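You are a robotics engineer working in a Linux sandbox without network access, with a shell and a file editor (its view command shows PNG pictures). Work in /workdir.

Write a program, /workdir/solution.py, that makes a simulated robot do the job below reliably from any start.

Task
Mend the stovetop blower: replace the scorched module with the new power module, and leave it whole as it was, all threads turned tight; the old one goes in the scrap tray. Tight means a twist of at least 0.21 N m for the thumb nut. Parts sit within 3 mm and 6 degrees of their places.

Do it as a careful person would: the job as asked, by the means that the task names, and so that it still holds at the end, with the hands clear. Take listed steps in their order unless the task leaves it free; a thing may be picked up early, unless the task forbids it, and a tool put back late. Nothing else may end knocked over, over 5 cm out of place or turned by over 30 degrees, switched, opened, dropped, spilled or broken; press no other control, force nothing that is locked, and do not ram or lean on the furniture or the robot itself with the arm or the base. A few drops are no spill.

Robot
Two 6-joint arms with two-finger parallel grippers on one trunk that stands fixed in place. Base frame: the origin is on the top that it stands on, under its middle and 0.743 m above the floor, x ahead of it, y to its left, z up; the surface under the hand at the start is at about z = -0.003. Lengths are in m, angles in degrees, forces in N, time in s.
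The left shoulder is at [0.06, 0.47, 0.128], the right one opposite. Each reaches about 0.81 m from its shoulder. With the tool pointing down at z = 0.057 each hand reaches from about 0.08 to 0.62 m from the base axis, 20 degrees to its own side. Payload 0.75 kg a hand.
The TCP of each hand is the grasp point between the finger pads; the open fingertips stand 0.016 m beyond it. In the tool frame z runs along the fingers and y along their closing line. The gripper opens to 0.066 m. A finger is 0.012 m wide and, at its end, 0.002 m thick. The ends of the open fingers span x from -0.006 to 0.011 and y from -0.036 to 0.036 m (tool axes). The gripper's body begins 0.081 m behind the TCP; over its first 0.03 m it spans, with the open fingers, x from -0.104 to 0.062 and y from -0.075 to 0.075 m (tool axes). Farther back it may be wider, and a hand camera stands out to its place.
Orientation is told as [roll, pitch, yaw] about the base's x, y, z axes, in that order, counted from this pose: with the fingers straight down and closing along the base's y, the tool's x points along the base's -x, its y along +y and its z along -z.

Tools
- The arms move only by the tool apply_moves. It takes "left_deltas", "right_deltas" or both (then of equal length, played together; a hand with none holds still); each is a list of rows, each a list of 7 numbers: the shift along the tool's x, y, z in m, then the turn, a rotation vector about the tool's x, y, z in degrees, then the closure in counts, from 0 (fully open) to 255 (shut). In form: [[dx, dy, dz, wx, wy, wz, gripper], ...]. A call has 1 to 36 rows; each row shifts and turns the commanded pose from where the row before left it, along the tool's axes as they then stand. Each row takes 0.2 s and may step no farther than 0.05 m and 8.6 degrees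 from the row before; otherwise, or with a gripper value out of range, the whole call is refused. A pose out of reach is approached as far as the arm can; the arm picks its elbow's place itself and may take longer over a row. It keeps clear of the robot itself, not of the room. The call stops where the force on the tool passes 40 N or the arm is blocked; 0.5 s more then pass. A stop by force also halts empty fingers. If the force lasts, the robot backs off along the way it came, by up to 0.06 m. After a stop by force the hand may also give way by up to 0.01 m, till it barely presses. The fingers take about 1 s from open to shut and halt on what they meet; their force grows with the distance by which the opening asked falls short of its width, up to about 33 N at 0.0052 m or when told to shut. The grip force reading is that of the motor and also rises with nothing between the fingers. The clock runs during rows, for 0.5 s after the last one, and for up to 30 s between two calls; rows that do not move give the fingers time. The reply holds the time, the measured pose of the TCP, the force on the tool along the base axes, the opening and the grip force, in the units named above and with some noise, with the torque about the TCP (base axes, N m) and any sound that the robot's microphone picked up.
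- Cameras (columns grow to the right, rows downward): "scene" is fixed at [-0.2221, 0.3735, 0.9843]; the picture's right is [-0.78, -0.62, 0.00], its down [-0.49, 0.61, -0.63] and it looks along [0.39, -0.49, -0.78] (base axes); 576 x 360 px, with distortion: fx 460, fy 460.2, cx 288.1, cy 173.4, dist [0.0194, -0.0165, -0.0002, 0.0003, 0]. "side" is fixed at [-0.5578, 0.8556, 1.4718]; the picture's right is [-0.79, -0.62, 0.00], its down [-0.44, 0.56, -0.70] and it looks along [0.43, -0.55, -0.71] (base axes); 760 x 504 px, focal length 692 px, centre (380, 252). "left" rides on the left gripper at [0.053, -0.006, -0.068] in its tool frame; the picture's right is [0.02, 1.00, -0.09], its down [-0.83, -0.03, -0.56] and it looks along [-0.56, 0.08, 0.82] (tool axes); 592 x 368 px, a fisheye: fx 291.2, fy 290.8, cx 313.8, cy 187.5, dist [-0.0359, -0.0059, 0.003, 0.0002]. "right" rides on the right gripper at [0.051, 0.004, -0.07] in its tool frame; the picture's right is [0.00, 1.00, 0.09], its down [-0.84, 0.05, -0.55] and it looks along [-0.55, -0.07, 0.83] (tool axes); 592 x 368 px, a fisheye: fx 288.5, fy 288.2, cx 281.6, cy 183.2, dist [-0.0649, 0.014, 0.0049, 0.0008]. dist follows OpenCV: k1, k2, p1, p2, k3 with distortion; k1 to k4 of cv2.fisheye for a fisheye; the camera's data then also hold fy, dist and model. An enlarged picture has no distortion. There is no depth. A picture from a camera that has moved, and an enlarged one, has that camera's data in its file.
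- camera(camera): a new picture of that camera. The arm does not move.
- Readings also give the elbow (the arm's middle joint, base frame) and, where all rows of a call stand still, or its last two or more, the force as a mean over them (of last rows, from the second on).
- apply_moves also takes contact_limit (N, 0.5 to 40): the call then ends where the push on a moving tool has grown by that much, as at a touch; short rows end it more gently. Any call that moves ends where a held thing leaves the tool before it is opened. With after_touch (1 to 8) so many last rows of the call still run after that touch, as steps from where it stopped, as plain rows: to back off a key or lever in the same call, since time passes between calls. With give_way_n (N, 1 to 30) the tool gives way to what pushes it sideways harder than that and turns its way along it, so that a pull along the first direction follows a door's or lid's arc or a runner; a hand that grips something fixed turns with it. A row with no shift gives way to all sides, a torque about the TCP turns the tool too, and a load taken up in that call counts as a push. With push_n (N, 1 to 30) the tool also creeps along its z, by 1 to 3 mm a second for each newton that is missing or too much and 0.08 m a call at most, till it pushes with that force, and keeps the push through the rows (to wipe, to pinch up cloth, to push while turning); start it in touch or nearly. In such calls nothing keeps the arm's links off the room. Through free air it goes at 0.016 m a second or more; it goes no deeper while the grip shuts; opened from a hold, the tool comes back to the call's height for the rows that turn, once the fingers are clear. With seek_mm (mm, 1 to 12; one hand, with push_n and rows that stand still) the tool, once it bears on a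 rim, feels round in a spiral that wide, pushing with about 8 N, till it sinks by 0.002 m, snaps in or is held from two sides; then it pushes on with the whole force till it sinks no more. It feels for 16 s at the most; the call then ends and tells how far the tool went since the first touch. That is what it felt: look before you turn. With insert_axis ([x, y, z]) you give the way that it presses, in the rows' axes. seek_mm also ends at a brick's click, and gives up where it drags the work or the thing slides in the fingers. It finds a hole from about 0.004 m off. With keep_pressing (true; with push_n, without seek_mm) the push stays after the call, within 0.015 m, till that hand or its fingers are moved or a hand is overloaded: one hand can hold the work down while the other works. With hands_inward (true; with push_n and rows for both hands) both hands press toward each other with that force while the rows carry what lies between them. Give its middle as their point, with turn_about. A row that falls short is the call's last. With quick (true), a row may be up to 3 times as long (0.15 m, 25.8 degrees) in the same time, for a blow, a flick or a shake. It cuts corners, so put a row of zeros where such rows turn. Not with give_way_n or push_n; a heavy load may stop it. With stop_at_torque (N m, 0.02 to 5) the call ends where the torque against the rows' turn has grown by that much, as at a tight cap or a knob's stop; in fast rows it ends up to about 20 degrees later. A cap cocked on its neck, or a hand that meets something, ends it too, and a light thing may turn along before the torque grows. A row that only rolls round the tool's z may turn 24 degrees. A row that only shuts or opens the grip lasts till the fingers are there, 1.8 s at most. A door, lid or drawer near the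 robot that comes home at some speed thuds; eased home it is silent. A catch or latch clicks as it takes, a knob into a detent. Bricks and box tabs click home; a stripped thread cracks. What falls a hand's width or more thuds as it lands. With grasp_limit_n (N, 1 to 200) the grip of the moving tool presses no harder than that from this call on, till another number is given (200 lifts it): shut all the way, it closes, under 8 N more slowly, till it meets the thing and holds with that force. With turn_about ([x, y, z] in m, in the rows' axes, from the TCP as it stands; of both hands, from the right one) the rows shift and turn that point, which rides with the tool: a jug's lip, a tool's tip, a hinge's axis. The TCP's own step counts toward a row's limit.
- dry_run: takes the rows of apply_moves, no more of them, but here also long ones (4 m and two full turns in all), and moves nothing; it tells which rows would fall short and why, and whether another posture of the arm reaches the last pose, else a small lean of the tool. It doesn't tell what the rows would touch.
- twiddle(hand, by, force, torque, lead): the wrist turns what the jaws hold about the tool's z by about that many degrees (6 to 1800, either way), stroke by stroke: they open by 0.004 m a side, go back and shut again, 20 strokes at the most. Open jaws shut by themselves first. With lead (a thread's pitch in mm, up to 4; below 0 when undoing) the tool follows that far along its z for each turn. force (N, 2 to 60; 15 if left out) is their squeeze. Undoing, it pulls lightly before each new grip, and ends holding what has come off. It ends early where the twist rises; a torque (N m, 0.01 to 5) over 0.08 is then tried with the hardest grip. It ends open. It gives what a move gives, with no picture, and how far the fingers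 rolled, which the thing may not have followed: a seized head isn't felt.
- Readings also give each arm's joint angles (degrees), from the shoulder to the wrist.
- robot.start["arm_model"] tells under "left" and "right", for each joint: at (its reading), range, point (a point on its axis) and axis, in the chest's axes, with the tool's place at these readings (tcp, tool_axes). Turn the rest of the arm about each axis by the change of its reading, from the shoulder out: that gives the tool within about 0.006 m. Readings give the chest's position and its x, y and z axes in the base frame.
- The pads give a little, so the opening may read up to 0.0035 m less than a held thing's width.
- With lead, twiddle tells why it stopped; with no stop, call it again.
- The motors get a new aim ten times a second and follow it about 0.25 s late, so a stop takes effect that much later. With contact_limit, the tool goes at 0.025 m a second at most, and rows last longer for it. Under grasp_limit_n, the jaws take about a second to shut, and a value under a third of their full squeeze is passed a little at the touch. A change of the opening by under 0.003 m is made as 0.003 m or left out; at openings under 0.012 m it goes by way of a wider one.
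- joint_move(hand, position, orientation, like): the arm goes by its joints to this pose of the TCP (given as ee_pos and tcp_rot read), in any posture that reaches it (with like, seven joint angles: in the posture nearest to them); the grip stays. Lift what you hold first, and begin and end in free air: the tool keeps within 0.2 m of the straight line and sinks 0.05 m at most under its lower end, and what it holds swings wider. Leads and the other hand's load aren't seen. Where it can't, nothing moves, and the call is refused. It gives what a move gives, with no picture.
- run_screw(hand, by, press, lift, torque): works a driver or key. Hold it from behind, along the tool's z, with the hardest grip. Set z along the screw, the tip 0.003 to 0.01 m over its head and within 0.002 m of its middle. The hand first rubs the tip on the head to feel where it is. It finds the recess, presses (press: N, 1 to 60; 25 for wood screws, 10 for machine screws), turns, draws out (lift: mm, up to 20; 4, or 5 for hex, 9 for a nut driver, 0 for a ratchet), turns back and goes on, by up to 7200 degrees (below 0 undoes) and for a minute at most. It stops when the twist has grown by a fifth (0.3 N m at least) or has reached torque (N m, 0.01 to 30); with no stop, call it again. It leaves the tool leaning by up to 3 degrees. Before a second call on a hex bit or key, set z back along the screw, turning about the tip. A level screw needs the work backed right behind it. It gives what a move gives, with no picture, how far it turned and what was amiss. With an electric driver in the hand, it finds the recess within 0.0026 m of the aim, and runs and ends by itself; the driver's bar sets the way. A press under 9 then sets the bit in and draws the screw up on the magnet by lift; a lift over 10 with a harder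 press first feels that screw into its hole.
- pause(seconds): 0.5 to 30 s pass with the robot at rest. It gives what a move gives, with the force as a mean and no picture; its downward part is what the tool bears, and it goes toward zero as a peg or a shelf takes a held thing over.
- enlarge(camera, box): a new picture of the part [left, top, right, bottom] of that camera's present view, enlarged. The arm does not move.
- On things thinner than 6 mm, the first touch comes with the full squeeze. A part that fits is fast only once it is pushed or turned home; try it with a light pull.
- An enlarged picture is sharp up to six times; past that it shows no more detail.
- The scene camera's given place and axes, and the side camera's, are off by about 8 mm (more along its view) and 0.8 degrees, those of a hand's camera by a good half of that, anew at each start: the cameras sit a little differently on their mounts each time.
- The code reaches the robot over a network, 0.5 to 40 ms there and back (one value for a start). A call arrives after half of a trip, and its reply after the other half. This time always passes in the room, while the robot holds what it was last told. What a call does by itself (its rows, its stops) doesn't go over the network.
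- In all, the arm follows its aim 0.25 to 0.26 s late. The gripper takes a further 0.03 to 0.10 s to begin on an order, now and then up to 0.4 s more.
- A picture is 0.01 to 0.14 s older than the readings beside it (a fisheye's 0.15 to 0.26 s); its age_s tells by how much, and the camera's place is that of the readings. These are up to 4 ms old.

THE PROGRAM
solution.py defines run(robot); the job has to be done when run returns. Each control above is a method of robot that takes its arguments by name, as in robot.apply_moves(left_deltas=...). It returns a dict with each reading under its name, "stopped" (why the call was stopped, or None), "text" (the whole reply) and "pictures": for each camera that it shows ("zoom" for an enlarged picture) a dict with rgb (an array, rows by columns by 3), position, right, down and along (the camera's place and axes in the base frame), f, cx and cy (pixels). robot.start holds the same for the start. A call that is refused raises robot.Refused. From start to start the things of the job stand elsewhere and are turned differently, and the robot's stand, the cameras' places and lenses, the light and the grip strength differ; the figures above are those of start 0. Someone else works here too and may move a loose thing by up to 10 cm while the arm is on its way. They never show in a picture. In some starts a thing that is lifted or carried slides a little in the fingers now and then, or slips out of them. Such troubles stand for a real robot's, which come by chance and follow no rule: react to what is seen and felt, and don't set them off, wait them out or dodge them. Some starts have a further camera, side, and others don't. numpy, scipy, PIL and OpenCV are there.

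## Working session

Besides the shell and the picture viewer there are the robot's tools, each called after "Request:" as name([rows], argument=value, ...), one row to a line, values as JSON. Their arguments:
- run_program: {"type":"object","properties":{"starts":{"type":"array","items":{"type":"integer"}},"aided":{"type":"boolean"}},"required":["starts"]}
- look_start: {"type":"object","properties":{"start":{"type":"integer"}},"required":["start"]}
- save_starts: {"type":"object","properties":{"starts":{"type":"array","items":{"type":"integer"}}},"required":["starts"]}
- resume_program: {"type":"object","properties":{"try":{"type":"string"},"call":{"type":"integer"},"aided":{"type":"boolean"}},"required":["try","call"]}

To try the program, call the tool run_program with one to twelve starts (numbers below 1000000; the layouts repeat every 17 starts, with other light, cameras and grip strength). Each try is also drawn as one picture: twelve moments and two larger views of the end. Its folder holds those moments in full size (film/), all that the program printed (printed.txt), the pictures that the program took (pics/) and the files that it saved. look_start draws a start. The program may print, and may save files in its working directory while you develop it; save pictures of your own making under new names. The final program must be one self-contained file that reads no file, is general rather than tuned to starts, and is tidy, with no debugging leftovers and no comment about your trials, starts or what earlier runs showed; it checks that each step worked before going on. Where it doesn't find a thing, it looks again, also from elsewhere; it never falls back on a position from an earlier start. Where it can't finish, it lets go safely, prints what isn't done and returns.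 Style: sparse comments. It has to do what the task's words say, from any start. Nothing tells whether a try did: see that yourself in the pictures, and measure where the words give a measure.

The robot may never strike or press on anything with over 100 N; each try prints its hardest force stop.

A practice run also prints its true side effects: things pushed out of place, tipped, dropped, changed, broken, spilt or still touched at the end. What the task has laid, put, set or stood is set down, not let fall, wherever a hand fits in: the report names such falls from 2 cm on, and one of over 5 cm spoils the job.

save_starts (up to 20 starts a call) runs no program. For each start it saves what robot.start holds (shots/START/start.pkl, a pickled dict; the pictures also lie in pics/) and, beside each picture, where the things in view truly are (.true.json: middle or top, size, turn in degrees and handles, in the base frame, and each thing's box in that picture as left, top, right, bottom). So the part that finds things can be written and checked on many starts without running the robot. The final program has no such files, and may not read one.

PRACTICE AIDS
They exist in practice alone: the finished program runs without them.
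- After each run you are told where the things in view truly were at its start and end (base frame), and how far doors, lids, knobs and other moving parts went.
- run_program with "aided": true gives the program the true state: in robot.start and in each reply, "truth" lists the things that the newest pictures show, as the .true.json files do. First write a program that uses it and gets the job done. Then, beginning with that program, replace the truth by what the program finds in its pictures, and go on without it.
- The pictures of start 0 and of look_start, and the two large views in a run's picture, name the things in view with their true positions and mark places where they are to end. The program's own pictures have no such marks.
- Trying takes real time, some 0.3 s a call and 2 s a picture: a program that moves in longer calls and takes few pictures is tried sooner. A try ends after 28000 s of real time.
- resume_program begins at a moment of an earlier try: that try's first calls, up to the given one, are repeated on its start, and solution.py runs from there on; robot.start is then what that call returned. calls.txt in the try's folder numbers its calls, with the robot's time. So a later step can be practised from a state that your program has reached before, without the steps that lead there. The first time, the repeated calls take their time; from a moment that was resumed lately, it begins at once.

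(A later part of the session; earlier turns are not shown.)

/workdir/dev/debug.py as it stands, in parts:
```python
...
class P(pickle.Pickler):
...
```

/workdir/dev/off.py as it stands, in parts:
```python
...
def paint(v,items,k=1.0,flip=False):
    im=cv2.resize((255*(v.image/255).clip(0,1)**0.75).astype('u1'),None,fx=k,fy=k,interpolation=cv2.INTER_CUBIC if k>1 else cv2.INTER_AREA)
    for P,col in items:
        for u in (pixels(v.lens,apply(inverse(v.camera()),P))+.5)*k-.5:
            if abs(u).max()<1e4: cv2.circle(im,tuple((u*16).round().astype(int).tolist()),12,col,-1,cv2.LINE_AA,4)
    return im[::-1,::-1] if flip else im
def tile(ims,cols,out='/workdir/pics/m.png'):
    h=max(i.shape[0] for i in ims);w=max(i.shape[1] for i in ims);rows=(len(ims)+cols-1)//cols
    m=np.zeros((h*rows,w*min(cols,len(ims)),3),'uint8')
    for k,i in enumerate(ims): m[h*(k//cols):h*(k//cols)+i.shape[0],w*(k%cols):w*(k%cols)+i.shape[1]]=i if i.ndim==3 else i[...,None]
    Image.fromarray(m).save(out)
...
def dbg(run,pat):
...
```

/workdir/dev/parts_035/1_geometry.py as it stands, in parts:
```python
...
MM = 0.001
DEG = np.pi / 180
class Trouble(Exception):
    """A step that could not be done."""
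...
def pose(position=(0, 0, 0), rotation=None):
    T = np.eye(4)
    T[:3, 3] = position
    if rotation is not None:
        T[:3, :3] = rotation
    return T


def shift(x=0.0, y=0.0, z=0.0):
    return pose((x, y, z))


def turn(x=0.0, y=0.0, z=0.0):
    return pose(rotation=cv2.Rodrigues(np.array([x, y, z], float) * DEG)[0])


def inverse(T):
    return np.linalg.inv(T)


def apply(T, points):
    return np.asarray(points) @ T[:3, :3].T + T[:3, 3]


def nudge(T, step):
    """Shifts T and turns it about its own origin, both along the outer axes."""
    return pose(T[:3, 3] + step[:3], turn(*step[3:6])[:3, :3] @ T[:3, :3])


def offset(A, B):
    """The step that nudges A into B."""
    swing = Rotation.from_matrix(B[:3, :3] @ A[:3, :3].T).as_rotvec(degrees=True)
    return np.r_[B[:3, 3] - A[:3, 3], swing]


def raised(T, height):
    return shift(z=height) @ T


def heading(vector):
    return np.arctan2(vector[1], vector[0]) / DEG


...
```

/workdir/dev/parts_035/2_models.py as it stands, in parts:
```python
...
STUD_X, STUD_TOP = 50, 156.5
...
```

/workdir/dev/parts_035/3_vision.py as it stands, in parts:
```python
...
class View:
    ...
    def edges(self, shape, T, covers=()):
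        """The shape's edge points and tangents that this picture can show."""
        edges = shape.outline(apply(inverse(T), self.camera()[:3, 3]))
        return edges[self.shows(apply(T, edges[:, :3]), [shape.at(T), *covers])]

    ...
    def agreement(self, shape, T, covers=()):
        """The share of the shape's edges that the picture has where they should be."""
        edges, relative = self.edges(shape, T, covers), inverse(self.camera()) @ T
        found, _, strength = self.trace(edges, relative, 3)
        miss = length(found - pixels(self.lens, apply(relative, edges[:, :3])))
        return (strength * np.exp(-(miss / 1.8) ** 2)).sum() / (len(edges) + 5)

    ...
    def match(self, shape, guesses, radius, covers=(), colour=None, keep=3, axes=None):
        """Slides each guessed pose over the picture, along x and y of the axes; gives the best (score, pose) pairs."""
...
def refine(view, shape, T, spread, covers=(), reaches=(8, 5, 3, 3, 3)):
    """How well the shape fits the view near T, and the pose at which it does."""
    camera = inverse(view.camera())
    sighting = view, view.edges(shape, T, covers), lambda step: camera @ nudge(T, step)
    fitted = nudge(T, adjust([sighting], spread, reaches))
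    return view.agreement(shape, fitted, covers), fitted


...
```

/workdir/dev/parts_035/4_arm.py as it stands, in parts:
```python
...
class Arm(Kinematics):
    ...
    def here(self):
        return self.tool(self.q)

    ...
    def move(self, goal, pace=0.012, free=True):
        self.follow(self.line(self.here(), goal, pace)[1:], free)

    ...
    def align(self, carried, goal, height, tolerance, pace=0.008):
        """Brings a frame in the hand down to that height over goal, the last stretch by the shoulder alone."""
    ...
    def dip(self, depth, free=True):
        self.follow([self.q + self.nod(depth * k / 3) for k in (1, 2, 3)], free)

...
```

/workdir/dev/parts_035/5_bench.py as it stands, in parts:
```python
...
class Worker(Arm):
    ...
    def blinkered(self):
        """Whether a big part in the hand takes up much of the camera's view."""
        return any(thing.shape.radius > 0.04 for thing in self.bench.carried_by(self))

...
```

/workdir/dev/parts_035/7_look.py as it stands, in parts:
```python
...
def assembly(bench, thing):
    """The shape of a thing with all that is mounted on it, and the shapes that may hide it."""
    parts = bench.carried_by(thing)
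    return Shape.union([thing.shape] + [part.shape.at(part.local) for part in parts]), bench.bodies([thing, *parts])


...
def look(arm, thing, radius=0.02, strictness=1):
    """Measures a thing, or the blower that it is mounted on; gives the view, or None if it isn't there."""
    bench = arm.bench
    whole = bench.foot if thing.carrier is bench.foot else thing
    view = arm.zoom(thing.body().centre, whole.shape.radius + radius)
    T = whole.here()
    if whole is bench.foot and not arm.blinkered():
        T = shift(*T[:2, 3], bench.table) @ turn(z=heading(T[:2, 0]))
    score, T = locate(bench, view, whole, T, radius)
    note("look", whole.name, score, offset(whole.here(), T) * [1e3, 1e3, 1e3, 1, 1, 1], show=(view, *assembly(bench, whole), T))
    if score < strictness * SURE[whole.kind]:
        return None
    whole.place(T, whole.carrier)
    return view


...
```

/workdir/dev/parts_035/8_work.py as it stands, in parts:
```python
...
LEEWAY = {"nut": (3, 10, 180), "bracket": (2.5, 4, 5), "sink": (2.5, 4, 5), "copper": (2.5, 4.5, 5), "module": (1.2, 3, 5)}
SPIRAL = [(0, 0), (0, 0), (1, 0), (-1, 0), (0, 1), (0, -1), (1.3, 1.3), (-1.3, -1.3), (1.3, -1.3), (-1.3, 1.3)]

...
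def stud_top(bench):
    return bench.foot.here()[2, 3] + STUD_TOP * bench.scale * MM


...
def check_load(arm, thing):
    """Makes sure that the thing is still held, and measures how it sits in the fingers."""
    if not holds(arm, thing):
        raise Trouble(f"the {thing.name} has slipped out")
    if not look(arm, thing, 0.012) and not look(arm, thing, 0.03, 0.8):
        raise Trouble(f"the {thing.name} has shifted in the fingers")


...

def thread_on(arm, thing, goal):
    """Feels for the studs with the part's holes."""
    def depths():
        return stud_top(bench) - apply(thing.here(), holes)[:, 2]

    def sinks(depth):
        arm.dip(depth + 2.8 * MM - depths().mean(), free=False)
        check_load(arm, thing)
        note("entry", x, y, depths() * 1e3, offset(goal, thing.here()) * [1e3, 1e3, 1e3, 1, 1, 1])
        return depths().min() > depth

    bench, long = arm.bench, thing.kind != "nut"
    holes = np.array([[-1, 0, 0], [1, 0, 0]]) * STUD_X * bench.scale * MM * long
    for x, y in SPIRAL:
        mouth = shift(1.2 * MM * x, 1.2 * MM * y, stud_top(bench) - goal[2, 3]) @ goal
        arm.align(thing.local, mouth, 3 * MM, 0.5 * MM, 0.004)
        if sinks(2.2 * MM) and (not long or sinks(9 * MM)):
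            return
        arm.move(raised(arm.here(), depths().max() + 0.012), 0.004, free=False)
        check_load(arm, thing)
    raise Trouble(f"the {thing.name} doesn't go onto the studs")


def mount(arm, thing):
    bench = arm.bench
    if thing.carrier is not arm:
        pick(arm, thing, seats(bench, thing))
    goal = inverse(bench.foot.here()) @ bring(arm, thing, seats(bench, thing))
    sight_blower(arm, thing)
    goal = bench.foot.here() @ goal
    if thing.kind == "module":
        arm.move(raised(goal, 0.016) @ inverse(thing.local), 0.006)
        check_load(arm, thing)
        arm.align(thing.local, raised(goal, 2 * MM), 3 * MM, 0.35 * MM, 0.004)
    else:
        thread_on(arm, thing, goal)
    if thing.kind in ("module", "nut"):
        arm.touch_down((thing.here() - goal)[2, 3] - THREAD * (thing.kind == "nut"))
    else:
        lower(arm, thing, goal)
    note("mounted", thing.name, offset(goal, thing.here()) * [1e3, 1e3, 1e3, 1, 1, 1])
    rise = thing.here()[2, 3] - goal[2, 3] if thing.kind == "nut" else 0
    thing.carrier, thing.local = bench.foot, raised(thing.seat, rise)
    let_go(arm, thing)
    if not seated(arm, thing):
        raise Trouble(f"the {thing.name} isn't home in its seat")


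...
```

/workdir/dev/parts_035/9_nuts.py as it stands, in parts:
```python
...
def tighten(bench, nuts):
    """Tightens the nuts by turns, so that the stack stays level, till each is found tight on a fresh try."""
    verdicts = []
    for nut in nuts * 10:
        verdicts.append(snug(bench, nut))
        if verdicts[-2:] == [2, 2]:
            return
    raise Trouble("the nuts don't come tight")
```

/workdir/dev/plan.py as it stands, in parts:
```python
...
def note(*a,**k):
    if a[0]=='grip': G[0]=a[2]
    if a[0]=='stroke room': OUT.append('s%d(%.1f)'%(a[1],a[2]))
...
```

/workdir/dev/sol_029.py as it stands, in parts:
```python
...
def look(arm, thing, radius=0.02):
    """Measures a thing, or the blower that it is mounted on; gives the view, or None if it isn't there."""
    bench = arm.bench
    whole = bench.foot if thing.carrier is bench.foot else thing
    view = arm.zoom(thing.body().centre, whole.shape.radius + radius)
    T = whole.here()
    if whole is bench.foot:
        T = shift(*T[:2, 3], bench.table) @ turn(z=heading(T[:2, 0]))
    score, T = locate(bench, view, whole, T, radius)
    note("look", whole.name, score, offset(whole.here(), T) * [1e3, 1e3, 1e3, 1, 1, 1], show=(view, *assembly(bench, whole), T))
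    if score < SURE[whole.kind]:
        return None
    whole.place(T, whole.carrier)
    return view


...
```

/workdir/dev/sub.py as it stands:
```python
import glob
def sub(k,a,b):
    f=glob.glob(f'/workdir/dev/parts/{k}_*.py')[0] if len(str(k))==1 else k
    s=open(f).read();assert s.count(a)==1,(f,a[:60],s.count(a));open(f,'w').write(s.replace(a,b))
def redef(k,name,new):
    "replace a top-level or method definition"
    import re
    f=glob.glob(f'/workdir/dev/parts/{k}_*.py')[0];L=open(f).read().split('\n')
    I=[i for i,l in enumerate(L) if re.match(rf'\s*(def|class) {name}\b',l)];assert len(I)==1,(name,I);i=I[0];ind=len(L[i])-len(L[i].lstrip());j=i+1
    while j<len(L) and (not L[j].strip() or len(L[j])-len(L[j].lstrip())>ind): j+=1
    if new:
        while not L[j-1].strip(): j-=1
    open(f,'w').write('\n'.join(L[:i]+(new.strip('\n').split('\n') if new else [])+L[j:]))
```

```bash
cd /workdir; ./lg 035_start147 380 720 | grep -E "entry|AGAIN|closed|=====|look blower|mounted" | head -60; ./lg 035_start145 0 2000 | awk '/held thing/{f=1} f' | grep -v "\.[012][0-9] \[" | head -24
```

```text
381 entry 1 0 [1.3 4.7] [.8 .5 59.2 1.9 -.8 .4]
390 entry -1 0 [1.8 3.5] [-1.7 0 59.5 1.0 -.2 0]
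398 entry 0 1 [6.3 3.7] [-.6 .7 57.2 -1.6 .5 0]
400 entry 0 1 [12.5 3.4] [-.8 .5 54.3 -5.2 2.0 0]
418 entry 0 -1 [1.7 3.4] [-.4 -1.3 59.6 1.0 -.3 -.1]
430 entry 1.30 1.30 [1.7 3.5] [1.4 1.2 59.6 .8 -.7 0]
446 entry -1.30 -1.30 [1.7 3.6] [-1.9 -1.6 59.5 1.0 -.7 0]
453 entry 1.30 -1.30 [1.6 3.9] [1.7 -1.3 59.5 1.3 -.5 .3]
463 entry -1.30 1.30 [4.6 3.4] [-1.9 1.8 58.2 -.8 .2 -.1]
465 entry -1.30 1.30 [17.0 3.3] [-2.0 1.4 52.0 -8.0 2.8 -.2]
467 AGAIN the copper plate doesn't go onto the studs
473 look blower .52 [-.5 .2 0 0 0 -.2]
492 entry 0 0 [3.9 3.5] [-.8 .6 58.5 -.2 .3 0]
494 entry 0 0 [12.5 2.3] [-.9 .4 54.8 -5.8 2.7 .2]
502 entry 0 0 [4.0 3.4] [-.7 .2 58.5 -.5 -.1 .1]
504 entry 0 0 [12.6 3.1] [-.5 .1 54.3 -5.4 2.3 .1]
520 entry 1 0 [1.7 3.8] [1.0 0 59.4 1.1 -.6 0]
537 entry -1 0 [4.4 3.0] [-1.3 .2 58.5 -.8 .4 .1]
539 entry -1 0 [12.4 2.5] [-.8 .7 54.7 -5.6 2.4 0]
554 entry 0 1 [5.4 3.0] [-.5 .9 58.0 -1.4 .4 0]
556 entry 0 1 [17.1 2.1] [-.7 1.0 52.6 -8.7 3.1 0]
563 entry 0 -1 [1.6 2.3] [0 -1.2 60.2 0 -1.0 -.2]
577 entry 1.30 1.30 [1.7 2.7] [1.3 1.6 60.0 .8 .4 -.1]
586 entry -1.30 -1.30 [1.4 2.5] [-2.2 -1.5 60.3 .6 -.2 .1]
598 entry 1.30 -1.30 [1.7 2.5] [1.4 -1.6 60.1 .3 -.5 -.3]
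610 entry -1.30 1.30 [2.4 2.5] [-1.7 1.2 59.7 -.2 -.4 .3]
612 entry -1.30 1.30 [12.7 1.4] [-1.5 2.1 55.2 -6.2 3.3 .2]
614 AGAIN the copper plate doesn't go onto the studs
620 look blower .66 [.6 -.2 0 0 0 1.5]
635 entry 0 0 [5.6 4.6] [-.1 .4 57.1 -.5 .5 .1]
637 entry 0 0 [12.2 9.7] [.1 .8 51.2 -1.5 .4 0]
641 mounted copper plate [.1 .9 -.9 -.4 .3 -.3]
644 look blower .69 [.2 .5 -1.8 .1 0 .1]
644 ===== put_on heat sink 1292 1237
651 closed heat sink -.76 [.6 -.1 .6 .4 0 -.2]
657 look blower .61 [-.1 -.9 0 0 0 -.3]
664 entry 0 0 [6.1 5.1] [-.4 0 49.1 -.7 0 -.1]
666 entry 0 0 [10.9 9.1] [-.2 .2 44.8 -1.2 .2 -.2]
670 mounted heat sink [0 .1 .4 -.4 0 0]
673 look blower .74 [-.2 -.3 .4 -.1 .1 .1]
673 ===== put_on motor bracket 1336 1282
682 closed motor bracket -1.69 [-.8 .4 .5 0 -.3 .1]
687 look blower .72 [-.3 -.6 0 0 0 .3]
701 entry 0 0 [5.9 4.3] [-.6 .3 14.1 -.9 .4 .1]
703 entry 0 0 [13.0 10.3] [0 .4 7.5 -1.6 .4 .1]
707 mounted motor bracket [-.4 .6 .2 -.4 0 0]
710 look blower .64 [-.2 .3 .4 .1 .1 .1]
710 ===== put_on second nut 1402 1343
717 closed second nut -.38 [-.6 -.4 -.5 -.1 -.4 .4]
281 !! stopped in row 13 (right hand): the held thing left the tool; the commanded pose is now the measured one ['stopped in row 13 (right hand): the held thing left the 
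282 AGAIN stopped in row 13 (right hand): the held thing left the tool; the commanded pose is now the measured one
287 confirm copper plate .75 [131.3 -10.9 94.4]
288 look blower .58 [0 0 -.4 .2 -.1 .3]
288 misfit copper plate .79 [0 0 6.2 -2.3 5.0 .2]
288 grip copper plate 10.08
289 grip copper plate 10.08
291 look copper plate .76 [0 .4 -.1 .3 0 0]
296 closed copper plate -.57 [.1 -.1 0 .1 -.2 .3]
298 look copper plate .73 [.2 .3 -1.1 1.2 .6 .1]
300 look copper plate .73 [.2 0 0 .2 -.4 .1]
302 touch 4.14 -.66
303 touch .30 -.96
307 look copper plate .70 [-.2 -.6 .6 0 0 -.4]
307 ===== scrap scorched module 764 730
309 confirm scrap tray .57 [221.0 -254.0 -2.5]
309 grip scorched module 8.75
310 grip scorched module 8.75
312 look blower .63 [-.3 .4 -.6 -.2 0 -.1]
318 look scorched module .69 [-.4 .2 -2.3 -2.3 .3 -.3]
320 look scorched module .75 [-.2 -.1 .3 0 -.4 -.1]
322 touch 3.89 -.86
323 touch 1.12 -1.98
327 look scorched module .81 [-.2 -.1 -.5 0 0 -.4]
```

```bash
cd /workdir; ./lg 035_start145 0 2000 | grep -v "\.[012][0-9] \[" | grep -B14 -A30 "blower can't be found" | cut -c1-120; grep -h '!!' runs/03[345]*/log.txt | cut -d' ' -f3- | sed 's/row [0-9]*//; s/[0-9]* N//; s/(.* hand)//' | cut -c1-110 | sort | uniq -c; ./lg 035_start147 340 381 | grep -E "look blower|entry"
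```

```text
492 look heat sink .75 [-.2 -.3 .5 -.2 .1 0]
492 entry 0 0 [-1.2 -1.2] [-.7 -.4 62.2 -.1 -.3 -.1]
494 look heat sink .76 [0 0 -.3 0 0 0]
500 look heat sink .76 [.1 .2 0 0 -.1 0]
500 entry 0 0 [3.9 3.1] [.2 -.1 57.5 -.4 .2 .1]
502 look heat sink .76 [-.1 .1 -.1 .3 0 0]
502 entry 0 0 [13.1 10.8] [0 -.1 49.0 -1.3 .4 .1]
504 touch .05 45.28
505 touch -.01 45.29
506 mounted heat sink [1.0 5.9 45.2 5.8 -.9 0]
511 confirm blower .31 [132.0 -9.7 -10.7]
523 confirm blower .36 [127.6 -9.1 -2.9]
556 confirm blower .34 [130.4 -11.9 .1]
558 confirm blower .33 [132.1 -12.6 -.6]
558 AGAIN the blower can't be found
570 confirm heat sink .39 [246.6 -11.1 30.5]
572 confirm heat sink .53 [243.0 14.9 29.5]
574 confirm heat sink .36 [245.6 -11.4 28.1]
580 confirm heat sink .31 [110.8 6.2 19.8]
582 confirm heat sink .42 [143.6 -31.7 35.1]
584 confirm heat sink .60 [146.2 -13.9 35.2]
586 confirm heat sink .61 [165.5 1.8 21.2]
613 confirm heat sink .75 [198.8 -263.8 29.8]
633 confirm heat sink .33 [97.6 -338.7 34.2]
641 confirm heat sink .38 [382.9 -520.2 20.1]
643 confirm heat sink .38 [191.8 -418.5 36.0]
645 confirm heat sink .33 [408.2 -517.0 25.9]
647 confirm heat sink .47 [361.5 -522.5 18.4]
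649 AGAIN the heat sink can't be found
652 confirm heat sink .75 [131.1 -11.5 96.6]
653 look blower .71 [.4 -.1 .2 0 -.1 0]
653 misfit heat sink .74 [-.8 -.3 .8 -.1 -.1 -.1]
653 ===== put_on motor bracket 1485 1419
653 grip motor bracket 15.00
654 grip motor bracket 15.00
656 look motor bracket .64 [-.1 .1 -.1 .1 .3 -.1]
660 closed motor bracket -1.87 [.3 .2 -.7 .4 .1 -.2]
662 look motor bracket .63 [-.1 .3 .3 -.2 -.5 0]
665 look motor bracket .60 [-.1 -.2 -.3 -.1 -.2 -.1]
666 look blower .63 [-.4 1.3 0 0 0 -.2]
686 look motor bracket .60 [.4 -.1 .1 -.6 -.7 -.2]
686 entry 0 0 [-1.1 -1.4] [.5 -.6 22.6 -.2 -.5 -.3]
688 look motor bracket .61 [-.4 .2 .1 .1 .6 0]
700 look motor bracket .61 [.2 -.4 .1 -.5 -.6 0]
700 entry 0 0 [6.0 4.2] [-.2 0 16.2 -1.0 -.4 0]
     12 None ['heard: thud']
      1 None ['heard: thud, thud']
      2 stopped in  : the force on the tool changed by as much as was asked; the commanded pose now lies on the row's 
      2 stopped in  : the force on the tool passed its limit at 40 N (the readings are from after the stop); the comma
      3 stopped in  : the force on the tool passed its limit at 41 N (the readings are from after the stop); the comma
      4 stopped in  : the force on the tool passed its limit at 42 N (the readings are from after the stop); the comma
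      4 stopped in  : the force on the tool passed its limit at 43 N (the readings are from after the stop); the comma
      3 stopped in  : the force on the tool passed its limit at 44 N (the readings are from after the stop); the comma
      3 stopped in  : the force on the tool passed its limit at 45 N (the readings are from after the stop); the comma
      1 stopped in  : the force on the tool passed its limit at 46 N (the readings are from after the stop); the comma
      2 stopped in  : the force on the tool passed its limit at 47 N (the readings are from after the stop); the comma
      9 stopped in  : the held thing left the tool; the commanded pose is now the measured one']
344 look blower .53 [.2 .3 0 0 0 -1.9]
356 entry 0 0 [1.7 3.7] [0 .3 59.5 1.0 -.6 -.1]
374 entry 0 0 [1.6 3.6] [.1 0 59.6 1.2 -.3 -.1]
381 entry 1 0 [1.3 4.7] [.8 .5 59.2 1.9 -.8 .4]
```

```bash
cd /workdir; cat > en <<'E'
#!/usr/bin/env python3
# en RUNGLOB word : entry depths
import sys,glob,re
for d in sorted(glob.glob('/workdir/runs/'+sys.argv[1])):
    on=False;o=[]
    for l in open(d+'/log.txt'):
        if '=====' in l: on='put_on' in l and sys.argv[2] in l
        if not on: continue
        w=l.replace('[',' ').replace(']',' ').split()
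        if w[1]=='entry': o.append('%s/%s'%(w[-8],w[-7]))
        if w[1]=='mounted': o.append('M'+w[-4])
        if w[1]=='AGAIN': o.append('{%s %s}'%(w[0],l.split(':')[-1].strip()[:28]))
    if o: print(d.split('/')[-1].replace('_start',':'),*o[:30])
E
chmod +x en; ./en '03[345]*' sink; M=1 ./lg 035_start145 500 510; M=1 ./lg 035_start138 485 490;  ./sh_ 3 0.7 '145:502,509,613' '138:486,490' '147:473'
```

```text
033:0 {447 447 AGAIN injected} 5.1/6.2 11.4/13.1 M0.4
033:1 4.9/4.3 13.0/10.7 M-0.1
033:13 3.3/5.3 10.1/13.1 M0.6
033:14 4.2/5.4 11.7/12.3 {457 the force on the tool passed} 7.9/-2.5 -1.3/-2.5 -1.4/-2.2 4.7/4.8 10.1/11.9 M2.2
033:16 1.6/1.9 5.1/5.1 10.0/11.1 M0.1
033:3 4.4/5.2 10.2/12.2 M-0.3
033:5 5.5/6.2 10.6/12.6 M0.7
034:18 6.3/6.9 11.7/10.9 M0.0
034:22 5.7/6.1 12.0/13.9 M1.6
034:25 3.0/2.5 11.6/9.7 M0.9
034:26 {441 441 AGAIN injected} {510 510 AGAIN the heat sink can'} 4.9/4.6 12.3/10.8 M0.5
034:28 4.4/3.3 12.7/9.4 M-0.2
034:31 4.5/5.6 10.1/12.3 M1.5
034:32 {541 541 AGAIN the hand can't get} {543 543 AGAIN the hand can't get} {545 545 AGAIN the hand can't get} {547 547 AGAIN the hand can't get} {549 549 AGAIN the hand can't get} {550 550 AGAIN the hand can't get} {551 551 AGAIN the hand can't get}
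034:33 3.7/5.0 10.9/14.1 M2.0
035:136 0.1/-0.6 4.2/5.5 10.1/11.6 M-0.2
035:137 4.4/3.0 10.9/8.1 5.3/3.9 14.0/10.6 M0.8
035:138 3.8/3.6 11.2/9.4 {488 the force on the tool passed} 4.1/4.4 10.5/9.4 M1.7
035:139 3.4/5.3 7.3/10.8 5.3/6.7 9.7/11.9 M1.7
035:140 6.1/4.2 14.1/10.3 M0.0
035:141 4.7/6.1 11.0/13.6 M0.7
035:142 {436 the held thing left the tool} 0.2/-0.6 3.7/3.5 9.8/10.9 M0.5
035:143 4.4/6.5 10.2/13.6 M0.4
035:144 7.0/6.2 12.4/10.7 M-0.3
035:145 -1.2/-1.2 3.9/3.1 13.1/10.8 M45.2 {558 558 AGAIN the blower can't b} {649 649 AGAIN the heat sink can'}
035:146 3.6/3.5 9.7/10.5 {527 the force on the tool passed} 5.4/4.7 9.7/10.8 M0.5
035:147 6.1/5.1 10.9/9.1 M0.4
500 look heat sink .76 [.1 .2 0 0 -.1 0]
500 entry 0 0 [3.9 3.1] [.2 -.1 57.5 -.4 .2 .1]
501   moved [.3 -.4 .7 -.3 .4 .3] [-.2 -.4 -.1] [0 1.0 0 0 0 0] [.3 3.4 3.7 .9 -1.2 .3]
502 look heat sink .76 [-.1 .1 -.1 .3 0 0]
502 entry 0 0 [13.1 10.8] [0 -.1 49.0 -1.3 .4 .1]
503   moved [-.6 -42.1 -13.3 .9 2.6 -1.0] [.6 1.7 41.4] [0 -.1 3.7 -.1 -4.2 .1] [.7 -13.1 -12.8 2.7 4.4 -3.1]
504   moved [.6 -10.0 6.3 -.9 -7.4 .7] [-.3 -.7 5.0] [0 .6 0 0 0 0] [1.4 -6.6 -6.5 1.8 -3.0 -2.3]
504 touch .05 45.28
505   moved [0 -11.7 1.1 0 -1.4 0] [-.1 -1.0 9.0] [0 1.1 0 0 0 0] [1.4 -8.3 -5.4 1.8 -4.4 -2.3]
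505 touch -.01 45.29
506 mounted heat sink [1.0 5.9 45.2 5.8 -.9 0]
508   moved [-.5 -2.3 -1.4 0 2.7 -.3] [.3 -1.1 2.6] [0 -.3 -7.1 0 7.4 0] [-.3 24.1 8.0 .3 -.1 -.1]
509 look blower .24 [1.8 0 .4 0 -.1 .2]
510   moved [-.1 -1.1 1.3 -.4 -.4 -3.1] [.1 -.5 .2] [-.8 2.3 -11.2 0 14.6 -.2] [.8 1.1 9.8 -.3 -2.1 -1.1]
485   moved [0 -2.4 -.1 -.1 2.3 -.8] [-.1 -1.0 1.9] [0 1.1 0 0 0 0] [-2.6 1.2 4.6 -3.2 -1.0 -5.7]
486 look heat sink .69 [-.2 .1 -.3 0 0 0]
486 entry 0 0 [11.2 9.4] [-.4 -.5 52.7 -1.4 .9 .4]
487 !! stopped in row 14 (right hand): the force on the tool passed its limit at 42 N (the readings are from after the stop); the commanded pose is now the measured one [
488 AGAIN stopped in row 14 (right hand): the force on the tool passed its limit at 42 N (the readings are from after the stop); the commanded pose is now the measured on
489   moved [.5 .7 1.0 .1 1.9 .8] [-.6 -.8 -1.1] [0 -.1 -5.0 0 5.2 0] [1.0 25.4 10.5 -.5 -3.4 1.3]
490 look heat sink .72 [.5 -3.2 17.8 -2.4 -.7 .5]
6
```

View /workdir/pics/m.png

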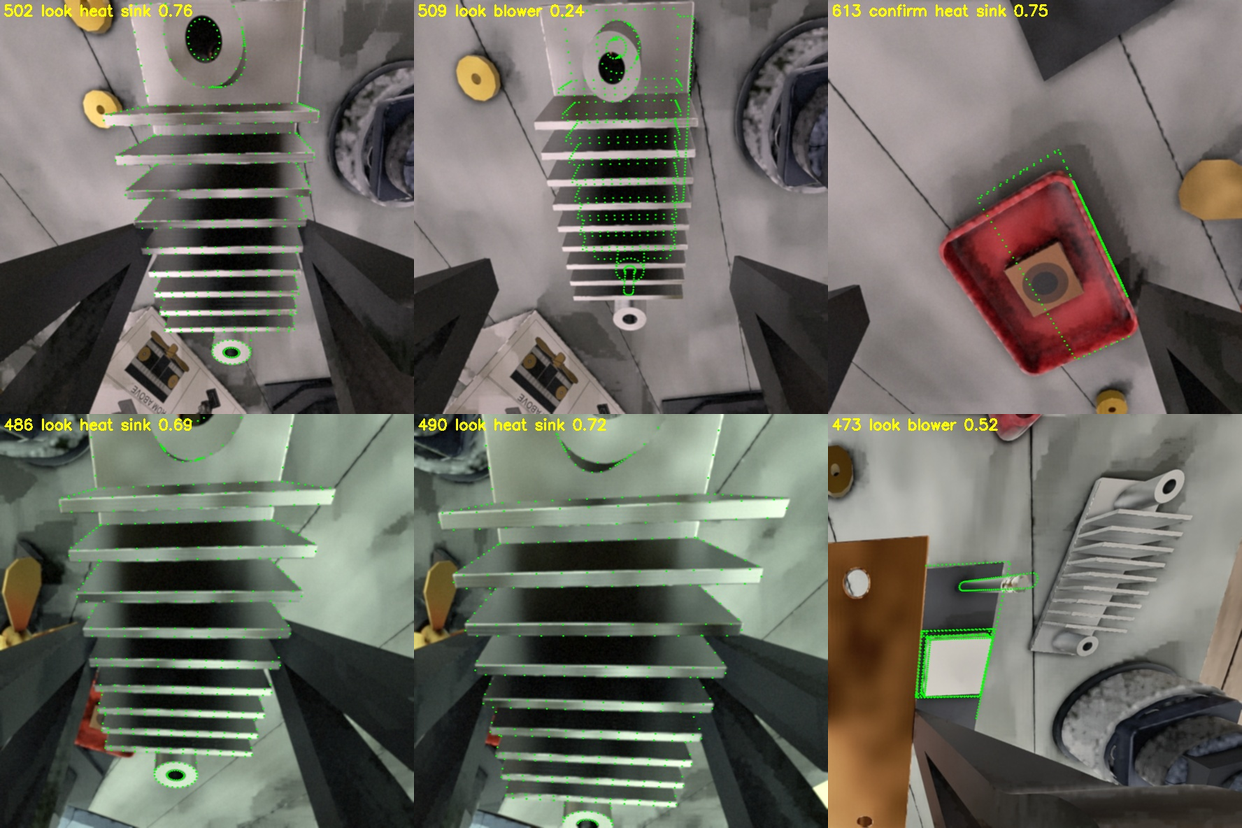

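```bash
cd /workdir/dev; cat > t4.py <<'E'
from off import *
ims=[]
for p in ('0344','0473','0620'):
    for n,J,(v,name,T) in dbg('035_start147',p+'_look'):
        b=J.bench;th=b.foot;shape,cov=assembly(b,th);P=th.here()
        print(n,'prior',round(heading(P[:2,0]),1),round(v.agreement(shape,P,cov),2),'z',round((P[2,3]-b.table)*1e3,1),'tilt',(P[:2,2]/DEG).round(1),'fit',round(heading(T[:2,0]),1))
        for dz in (0,-2,2):
          o=[]
          for yaw in (-3,-1.5,0,1.5,3):
            s,F=refine(v,shape,nudge(P,[0,0,dz*MM,0,0,yaw]),[.003,.003,.00005,.01,.01,3],cov);o.append('%.2f:%.1f'%(s,heading(F[:2,0])))
          print(dz,*o)
        im=paint(v,[(apply(T,v.edges(shape,T,cov)[:,:3]),(0,255,0))],2);ims.append(im[350:950,150:650])
tile(ims,3)
E
python3 t4.py; cd ..; ./lg 035_start147 300 345 | grep -E "blower|====="; for s in 136 137 138 139 140 141 142 143 144 145 146; do ./lg 035_start$s | awk '/===== put_on (copper|heat)/{f=1} /===== put_on motor/{f=0} f&&/look blower/{printf "%s:%s ", $4,$NF}'; echo; done
```

```text
147:0344_look prior -110.6 0.48 z 2.0 tilt [-0.1 -0. ] fit -112.5
0 0.53:-112.7 0.53:-112.6 0.53:-112.5 0.52:-111.7 0.50:-111.1
-2 0.61:-112.2 0.61:-111.9 0.61:-111.8 0.61:-111.7 0.59:-111.1
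2 0.49:-114.0 0.50:-113.3 0.50:-113.3 0.42:-110.1 0.47:-108.5
147:0473_look prior -112.5 0.49 z 2.0 tilt [-0.1  0. ] fit -112.7
0 0.50:-113.5 0.52:-113.1 0.52:-112.7 0.51:-111.8 0.49:-109.2
-2 0.59:-112.6 0.60:-112.2 0.60:-111.9 0.59:-111.1 0.58:-109.6
2 0.45:-115.0 0.47:-113.9 0.48:-113.0 0.47:-112.8 0.45:-108.8
147:0620_look prior -112.7 0.48 z 2.0 tilt [-0.1  0. ] fit -111.3
0 0.66:-111.3 0.66:-111.3 0.66:-111.3 0.66:-111.2 0.67:-111.2
-2 0.66:-111.1 0.67:-111.1 0.67:-110.9 0.67:-110.9 0.67:-110.9
2 0.58:-111.4 0.58:-111.3 0.58:-111.3 0.58:-111.3 0.58:-111.3
308 look blower .59 [-.4 .2 -.4 .2 0 .1]
331 look blower .59 [1.1 -1.2 2.0 .1 -.1 -.4]
331 ===== put_on copper plate 804 835
344 look blower .53 [.2 .3 0 0 0 -1.9]
.65:-.1] .59:0] .60:-.2] .73:.2] 
.64:.1] .56:.2] .58:.3] .68:-.2] 
.57:.3] .56:0] .50:-.5] .51:.3] .65:-.1] 
.58:.1] .61:-.3] .52:.3] .71:-.1] 
.57:-.8] .56:0] .49:0] .64:-.1] 
.60:-.1] .62:0] .53:-.1] .70:.2] 
.62:-.5] .61:.2] .61:-.1] .71:0] 
.57:-.2] .58:-.2] .62:-.3] .56:.2] 
.62:0] .61:-.1] .69:-.3] .69:.1] 
.61:.1] .64:.2] .50:-.1] .24:.2] .71:0] 
.64:.4] .60:-.4] .62:0] .61:0] .69:0] 
```

View /workdir/pics/m.png

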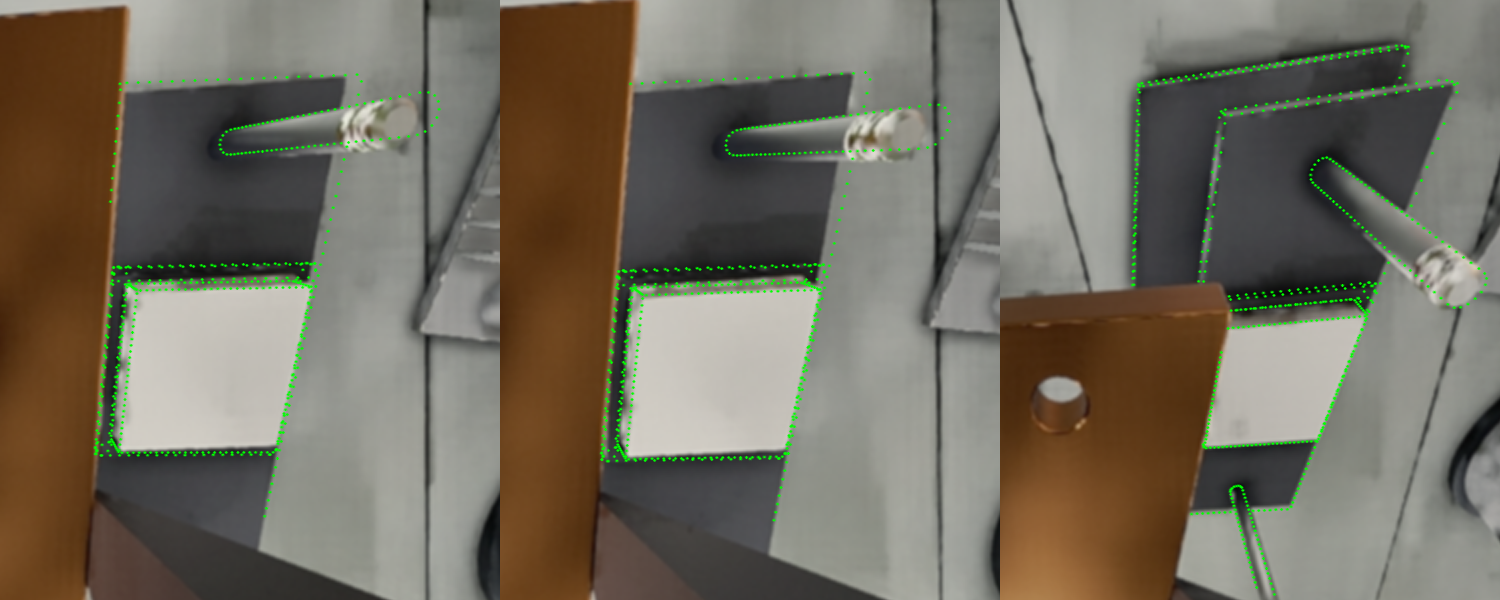

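```bash
cd /workdir/dev; cat > t5.py <<'E'
from off import *
import re
for d in sorted(glob.glob('/workdir/runs/035_*')):
    out=[];stage=''
    for l in open(d+'/log.txt'):
        if '=====' in l: stage=l
        m=re.match(r'(\d+) look blower',l)
        if m and 'nut' not in stage and 'tighten' not in stage:
            for n,J,(v,name,T) in dbg(d.split('/')[-1],'%04d_look'%int(m[1])):
                b=J.bench;th=b.foot;shape,cov=assembly(b,th)
                P=shift(*T[:2,3],b.table)@turn(z=heading(T[:2,0]))
                S=[refine(v,shape,raised(P,dz*MM),[.003,.003,.00005,.01,.01,3],cov)[0] for dz in (-3,-2,-1,0,1,2)]
                out.append('%s%s%.0f>%d(%+d)'%('B' if v.arm.blinkered() else '','' if v.arm is b.main else 'P',(T[2,3]-b.table)*1e3,np.argmax(S)-3,round(100*(S[3]-v.agreement(shape,T,cov)))))
    print(d[-3:],*out)
E
python3 t5.py
```

```text
136 -1>-1(-3) -1>-1(-13) -1>-1(-4) -2>-2(-12) -1>-1(-2) -2>-2(-14) B-2>-2(-6) -2>-1(-8) B-2>0(+0) -1>-1(-11) B-1>-1(-3) 0>0(-1)
137 -0>-1(-4) -1>-1(-3) -1>-3(-6) -3>-3(-16) -1>0(-4) -2>-2(-7) B-2>-1(-4) -2>-3(-5) B-2>1(+1) -1>-1(-3) B-1>-1(-1) -0>0(-1)
138 -0>0(-1) -1>-1(-3) -3>-3(-7) -1>-2(-2) P-1>0(+0) P-2>-2(-10) B-2>-2(-4) -3>-3(-6) B-3>2(+3) B-3>2(+4) -1>-1(-11) B-1>-1(-1) -1>-1(-2)
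139 -0>0(+0) -0>0(-1) -3>-3(-6) -1>-1(-5) 0>0(-1) -1>-1(-3) B-1>0(+5) -2>-2(-3) B-2>2(+3) -0>0(-2) B-0>0(+0) -0>0(-1)
140 -1>-1(-4) -0>0(-1) -3>-2(-6) -0>-1(-1) -0>-1(-1) 1>1(-3) B1>1(+1) 0>-2(-1) B0>2(-2) 0>0(+0) B0>0(+0) -1>-1(-2)
141 -0>0(-1) -1>0(-1) -1>-1(-4) -1>-1(-5) -1>-1(-4) -1>-1(-6) B-1>-2(-2) -1>-1(-5) B-1>2(-1) -1>-1(-6) B-1>-1(+0) 0>0(-1)
142 -0>0(-1) -1>-1(-4) -1>-2(-7) -1>-1(-7) -1>0(-2) -1>-1(-3) B-1>-3(-3) -1>-2(-7) B-1>2(+2) -1>-1(-2) B-1>-1(-1) 0>0(-1)
143 1>1(-3) 1>1(-3) -0>0(-1) -0>0(-1) 1>0(-2) 0>0(-3) B0>1(+1) 1>1(-2) B1>2(+1) 1>1(-3) B1>0(+1) -0>0(-1)
144 -1>-1(-1) -1>-1(-8) -1>-1(-4) -1>-2(-5) -0>-1(-1) -1>-1(-3) B-1>-3(+0) -1>-3(-6) B-1>2(+0) -1>-1(-3) B-1>-1(-2) -1>-1(-1)
145 0>0(-2) -0>-1(-1) 0>-1(-2) -0>-1(-1) -1>-1(-4) -0>-1(-1) -1>-1(-2) B-1>-1(-1) -2>-2(-2) B-2>2(+3) -1>-1(-1) -1>-2(-4) B-1>0(+5) 1>1(-1)
146 -0>0(-1) -0>0(-1) -0>-1(+0) -1>-1(-1) -0>0(-2) -0>0(+0) B-0>-2(-1) -0>-1(-1) B-0>-3(+0) B-0>-2(+0) -0>0(+0) B-0>-1(+0) -0>0(-1)
147 1>1(-1) 0>1(-2) 0>0(-3) 0>0(-5) -0>0(+1) 2>2(-5) B2>-2(+8) B2>-2(+8) B2>1(+1) 0>0(-1) B0>-1(-1) 1>1(-2) B1>1(+0) 1>1(-2)
```

```bash
cd /workdir/dev; python3 - <<'E'
from sub import *
sub(7,'    if whole is bench.foot and not arm.blinkered():\n','    if whole is bench.foot:\n')
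redef(8,'thread_on','''
def thread_on(arm, thing, goal):
    """Feels for the studs with the part's holes; once one hole has gone on, it swings the other about it."""
    def depths():
        return stud_top(bench) - apply(thing.here(), holes)[:, 2]

    def sinks(depth):
        arm.dip(depth + 2.8 * MM - depths().mean(), free=False)
        check_load(arm, thing)
        note("entry", 0, 0, depths() * 1e3, offset(goal, thing.here()) * [1e3, 1e3, 1e3, 1, 1, 1])
        return depths().min() > depth

    bench = arm.bench
    holes = np.array([[-1, 0, 0], [1, 0, 0]]) * STUD_X * bench.scale * MM * (thing.kind != "nut")
    mouths = [shift(1.2 * MM * x, 1.2 * MM * y, stud_top(bench) - goal[2, 3]) @ goal for x, y in SPIRAL]
    swings = [0, 1, -1, 2, -2]
    while mouths:
        mouth = mouths.pop(0)
        arm.align(thing.local, mouth, 3 * MM, 0.5 * MM, 0.004)
        if all(sinks(depth * MM) for depth in ENTRY[thing.kind]):
            return
        if np.ptp(depths()) > 5 * MM:
            hole = pose(holes[depths().argmax()])
            mouths[:0], swings = [mouth @ hole @ turn(z=swing) @ inverse(hole) for swing in swings], []
        arm.move(raised(arm.here(), depths().max() + 0.012), 0.004, free=False)
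        check_load(arm, thing)
    raise Trouble(f"the {thing.name} doesn't go onto the studs")
''')
sub(8,'SPIRAL = [','''# depths (mm) at which a part is checked on its way down the studs
ENTRY = {"nut": (2.2,), "bracket": (2.2, 9), "sink": (2.2, 9, 16), "copper": (2.2, 9)}
SPIRAL = [''')
sub(8,'''    rise = thing.here()[2, 3] - goal[2, 3] if thing.kind == "nut" else 0
    thing.carrier, thing.local = bench.foot, raised(thing.seat, rise)
''','''    rise = thing.here()[2, 3] - goal[2, 3]
    if rise > 0.015:
        raise Trouble(f"the {thing.name} sticks on its way down")
    thing.carrier, thing.local = bench.foot, raised(thing.seat, rise * (thing.kind == "nut"))
''')
E
cd ..; rm -f runs/035*/dbg/*.pkl; du -sh .; ./tw '035_*' | grep -vE "^ *(<[-0-9.]+> ([-0-9] |1[0-9] |-[0-9] )*)+=[fs]0" | cut -c1-170; ./en '035*' nut; ./en '035*' bracket
```

```text
1.4G	.
## 136
673 tighten 1536: <1.6> 9 7 7 5 <1.3> 9 4 6 6 <0.7> 7 6 2 7 <0.7> 6 10 6 2 <0.4> =f0
   <-1.0> 9 10 8 11 <-1.0> 5 6 14 16 <-1.3> 16 19 32 36 41 <-1.2> =f1
   <-1.1> 27 33 36 44 <-1.2> =s2
   <-1.4> 37 51 <-1.8> =f2
   
## 137
697 tighten 1592: <1.4> 10 4 8 10 <1.5> 7 7 3 9 <1.6> 6 7 6 12 <1.0> 7 10 2 8 <1.2> =f0
   <-0.4> 2 2 7 11 11 9 <-0.2> 7 11 9 4 8 9 <-0.5> 14 14 26 19 13 18 25 <-0.7> =s0
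   (-3,0,1°) <-0.1> 12 14 16 14 <-0.2> 14 18 21 14 <-0.2> 19 21 24 22 27 <-0.4> 21 28 25 32 32 32 35 36 <-0.4> =f1
   <-1.0> 39 33 24 <-1.2> =s2
   <-0.7> 38 40 44 <-0.7> =f2
   
## 138
720 tighten 1680: <1.2> 7 5 4 <0.8> 8 8 7 <1.0> 7 5 7 <0.9> 6 5 7 <0.6> 9 6 5 <0.8> =f0
   <-0.6> 7 8 8 <-0.1> 7 6 5 <-0.2> 8 6 7 <-0.1> 4 5 6 <-0.5> 10 18 24 <-0.9> =f0
   <-0.8> 18 25 29 34 31 20 <-0.8> =s2
   <-1.1> -3 42 <-0.8> =f2
   
## 139
746 tighten 1698: <1.1> 8 4 10 <1.0> 10 3 8 <0.9> 6 4 6 <0.9> 8 6 7 <1.1> 6 3 7 <0.5> =f0
   <-0.2> 8 6 6 8 <-0.4> 6 7 8 7 <-0.4> 7 10 8 9 <-0.6> 9 11 15 20 <-0.4> =f0
   <-0.2> 23 21 15 26 <-0.2> 35 40 46 <-0.3> =s1
   <-0.8> 35 37 44 <-0.6> =f2
   <-0.2> 6 7 48 <-0.3> =s2
   
## 140
597 tighten 1437: <1.3> 7 7 6 7 <0.9> 8 8 7 6 <0.8> 12 9 6 10 <0.8> 12 10 14 19 <0.6> =f0
   <0.6> 5 6 11 14 15 22 <0.8> 22 6 21 25 37 45 <0.8> =s1
   <0.4> 42 39 27 <1.0> =f2
   <0.4> -10 21 41 56 <0.2> =s2
   
## 141
631 tighten 1455: <1.0> 1 2 4 7 <0.9> 2 7 6 10 <0.5> 0 8 7 1 <0.5> -2 3 8 6 <0.4> =f0
   <-0.4> 9 11 12 14 <-0.2> 18 23 35 36 40 <-0.7> =f1
   <0.9> 16 20 15 21 <0.7> 17 21 20 21 24 <0.4> 24 28 23 30 30 36 33 28 <0.4> 30 43 <0.1> =s1
   <-0.6> 58 <-0.5> =f2
   <0.0> 6 26 34 42 42 <0.0> =s2
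   
## 142
805 tighten 1803: <1.9> 1 5 6 5 <1.6> 2 1 5 9 <1.0> 6 4 0 3 <0.9> 2 6 10 7 <0.9> =f0
   <-0.8> 7 5 7 11 5 11 <-0.3> 9 11 6 8 13 8 <-0.7> -1 16 19 24 28 29 30 29 <-0.9> =s0
   <-0.1> 13 14 15 17 <-0.2> 14 18 22 18 <-0.3> 22 20 21 25 24 <-0.5> 27 29 33 32 32 36 <-0.7> =f1
   <-0.5> 28 20 10 37 58 <-0.8> =s2
   <-0.3> 29 32 23 15 3 42 41 41 (-2,2,-2°) <-0.7> =f2
   
## 143
651 tighten 1634: <1.5> 8 12 19 24 <1.3> 15 31 39 37 40 <1.1> =f1
   <0.6> 11 16 14 <1.4> 19 27 24 28 <0.8> 37 39 42 <1.0> =s1
   <-0.3> 46 <0.7> =f2
   <0.2> 18 42 <0.9> =s2
   
## 144
707 tighten 1496: <1.7> 2 6 6 3 <1.2> 10 7 6 4 <0.7> 10 8 8 7 <0.7> 8 9 7 6 <0.7> =f0
   <-0.0> 12 7 13 12 <-0.7> 9 12 6 13 <-0.9> 13 7 12 13 <-1.0> 16 15 20 19 19 <-1.1> =f0
   <-0.6> 10 42 <-1.1> =s2
   <-0.8> 7 21 25 29 31 33 33 <-0.9> 7 9 35 41 40 <-0.7> =f1
   <-0.5> 32 24 20 9 6 53 <-1.0> =s2
   <-1.0> 14 11 -6 28 39 47 <-0.6> =f2
   
## 145
891 tighten 2069: <0.2> 8 9 6 6 <0.5> 5 8 8 4 <0.3> 8 4 4 8 <0.3> 7 8 8 7 <0.1> =f0
   <-0.3> 23 29 33 39 43 <0.2> =f2
   <0.3> 19 20 26 29 35 38 39 <0.4> =s1
   <0.1> 50 <0.3> =f2
   <0.0> 8 3 41 41 45 <0.5> =s2
   
## 146
743 tighten 1660: <0.4> 9 8 9 <0.9> 4 10 6 <1.3> 10 8 1 <0.9> 6 5 3 <0.9> 9 8 8 <0.9> =f0
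   <-0.4> 5 9 6 <0.3> 7 13 10 <0.1> 12 15 14 <0.2> 15 18 25 <-0.1> 30 26 15 14 32 27 <-0.3> =f0
   <0.5> 13 37 42 40 (3,3,-5°) <-0.3> =s2
   <-0.6> 40 44 <-0.5> =f2
   
## 147
838 tighten 1767: <1.0> 7 7 10 5 <1.4> 5 7 10 8 <0.8> 9 11 11 13 <0.9> 7 8 14 17 <0.6> =f0
   <0.9> 11 8 17 12 24 28 <0.6> 12 4 35 29 41 43 (1,-2,-3°) <0.7> =s1
   <0.6> 40 46 <0.8> =f2
   <0.7> 32 33 25 13 <0.8> =s2
   
035:136 3.6/3.6 M5.4 4.7/4.7 M4.4
035:137 5.0/5.0 M6.4 2.8/2.8 M7.6
035:138 4.8/4.8 M5.4 3.6/3.6 M8.2
035:139 7.2/7.2 M6.3 4.6/4.6 M5.7
035:140 6.0/6.0 M7.2 5.7/5.7 M7.4
035:141 6.3/6.3 M3.8 4.9/4.9 M6.5
035:142 0.7/0.7 1.2/1.2 4.2/4.2 M5.1 1.9/1.9 1.7/1.7 3.5/3.5 M5.3
035:143 5.0/5.0 M6.1 4.4/4.4 M7.5
035:144 5.2/5.2 M4.6 6.0/6.0 M5.6
035:145 3.9/3.9 M6.4 6.0/6.0 M6.0
035:146 2.9/2.9 M5.3 5.8/5.8 M5.9
035:147 -0.1/-0.1 4.2/4.2 M5.9 4.9/4.9 M5.6
035:136 3.6/2.9 11.6/11.9 M9.2
035:137 0.2/1.2 3.9/3.1 13.0/10.3 M0.0
035:138 5.0/4.3 11.5/9.7 M1.2
035:139 5.5/6.0 10.7/12.4 M-0.1
035:140 4.3/4.6 12.0/10.5 M0.6
035:141 3.1/3.6 10.2/12.5 M1.0
035:142 0.0/-0.4 5.5/5.6 11.3/12.4 M0.5
035:143 4.5/4.8 10.5/11.8 M0.8
035:144 -0.1/-0.5 5.4/5.1 11.9/10.6 M0.3
035:145 -1.1/-1.4 6.0/4.2 10.3/9.6 M2.2
035:146 4.6/4.6 12.3/13.8 M-0.0
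035:147 5.9/4.3 13.0/10.3 M0.2
```

```bash
cd /workdir; for f in runs/03[345]*/log.txt; do grep -v "  moved\| truth " $f | grep -B3 -A3 '!! stopped.*held thing' | grep -v AGAIN | cut -c1-62 | tr '\n' '|' | sed 's/\[[^]|]*\]\?//g; s/|--|/\n   /g'; [ -n "$(grep 'held thing' $f)" ] && echo " <$f"; done; cd dev; python3 - <<'E'
from sub import *
sub(9,'''    """Tightens the nuts by turns, so that the stack stays level, till each is found tight on a fresh try."""
    verdicts = []
''','''    """Tightens the nuts by turns, so that the stack stays level, till each is found tight again on a fresh try."""
    verdicts = [0, 0]
''')
sub(9,'        if verdicts[-2:] == [2, 2]:','        if all(verdicts[-4:]) and verdicts[-2:] == [2, 2]:')
E
```

```text
380 look copper plate 0.71 |384 closed copper plate -0.21 |386 look copper plate 0.75 |387 !! stopped in row 5 (left hand): the held thing left the t|392 confirm copper plate 0.73 |392 grip copper plate 11.51| <runs/033_start0/log.txt
376 look power module 0.68 |377 look blower 0.52 |379 look power module 0.73 |386 !! stopped in row 8 (left hand): the held thing left the t|391 confirm power module 0.79 |392 look blower 0.61 | <runs/033_start5/log.txt
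288 look blower 0.62 |292 closed copper plate -0.35 |294 look copper plate 0.70 |295 !! stopped in row 16 (right hand): the held thing left the|299 confirm copper plate 0.41 |307 confirm copper plate 0.68 | <runs/034_start18/log.txt
224 look blower 0.63 |229 closed heat sink -0.60 |231 look heat sink 0.67 |232 !! stopped in row 9 (right hand): the held thing left the |242 confirm heat sink 0.43 |244 confirm heat sink 0.39 | <runs/034_start21/log.txt
309 grip heat sink 15.00|311 look blower 0.71 |316 closed heat sink -0.52 |317 !! stopped in row 11 (right hand): the held thing left the|322 confirm heat sink 0.76 |323 look blower 0.69 
   362 grip scorched module 10.98|364 look blower 0.61 |369 closed scorched module -0.88 |370 !! stopped in row 6 (right hand): the held thing left the |375 confirm scorched module 0.75 |376 look blower 0.59 | <runs/034_start25/log.txt
217 look blower 0.58 |218 look second nut 0.66 |218 pull True 8.07 0.16|219 !! stopped in row 7 (right hand): the held thing left the |225 confirm second nut 0.61 |226 look blower 0.57 | <runs/035_start138/log.txt
428 look heat sink 0.76 |432 closed heat sink -0.40 |434 look heat sink 0.78 |435 !! stopped in row 8 (left hand): the held thing left the t|447 confirm heat sink 0.76 |447 grip heat sink 15.00| <runs/035_start142/log.txt
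273 touch 1.13 -1.80|274 felt copper plate -1.19 -1.11|280 closed copper plate -0.57 |281 !! stopped in row 13 (right hand): the held thing left the|287 confirm copper plate 0.75 |288 look blower 0.58 | <runs/035_start145/log.txt
```

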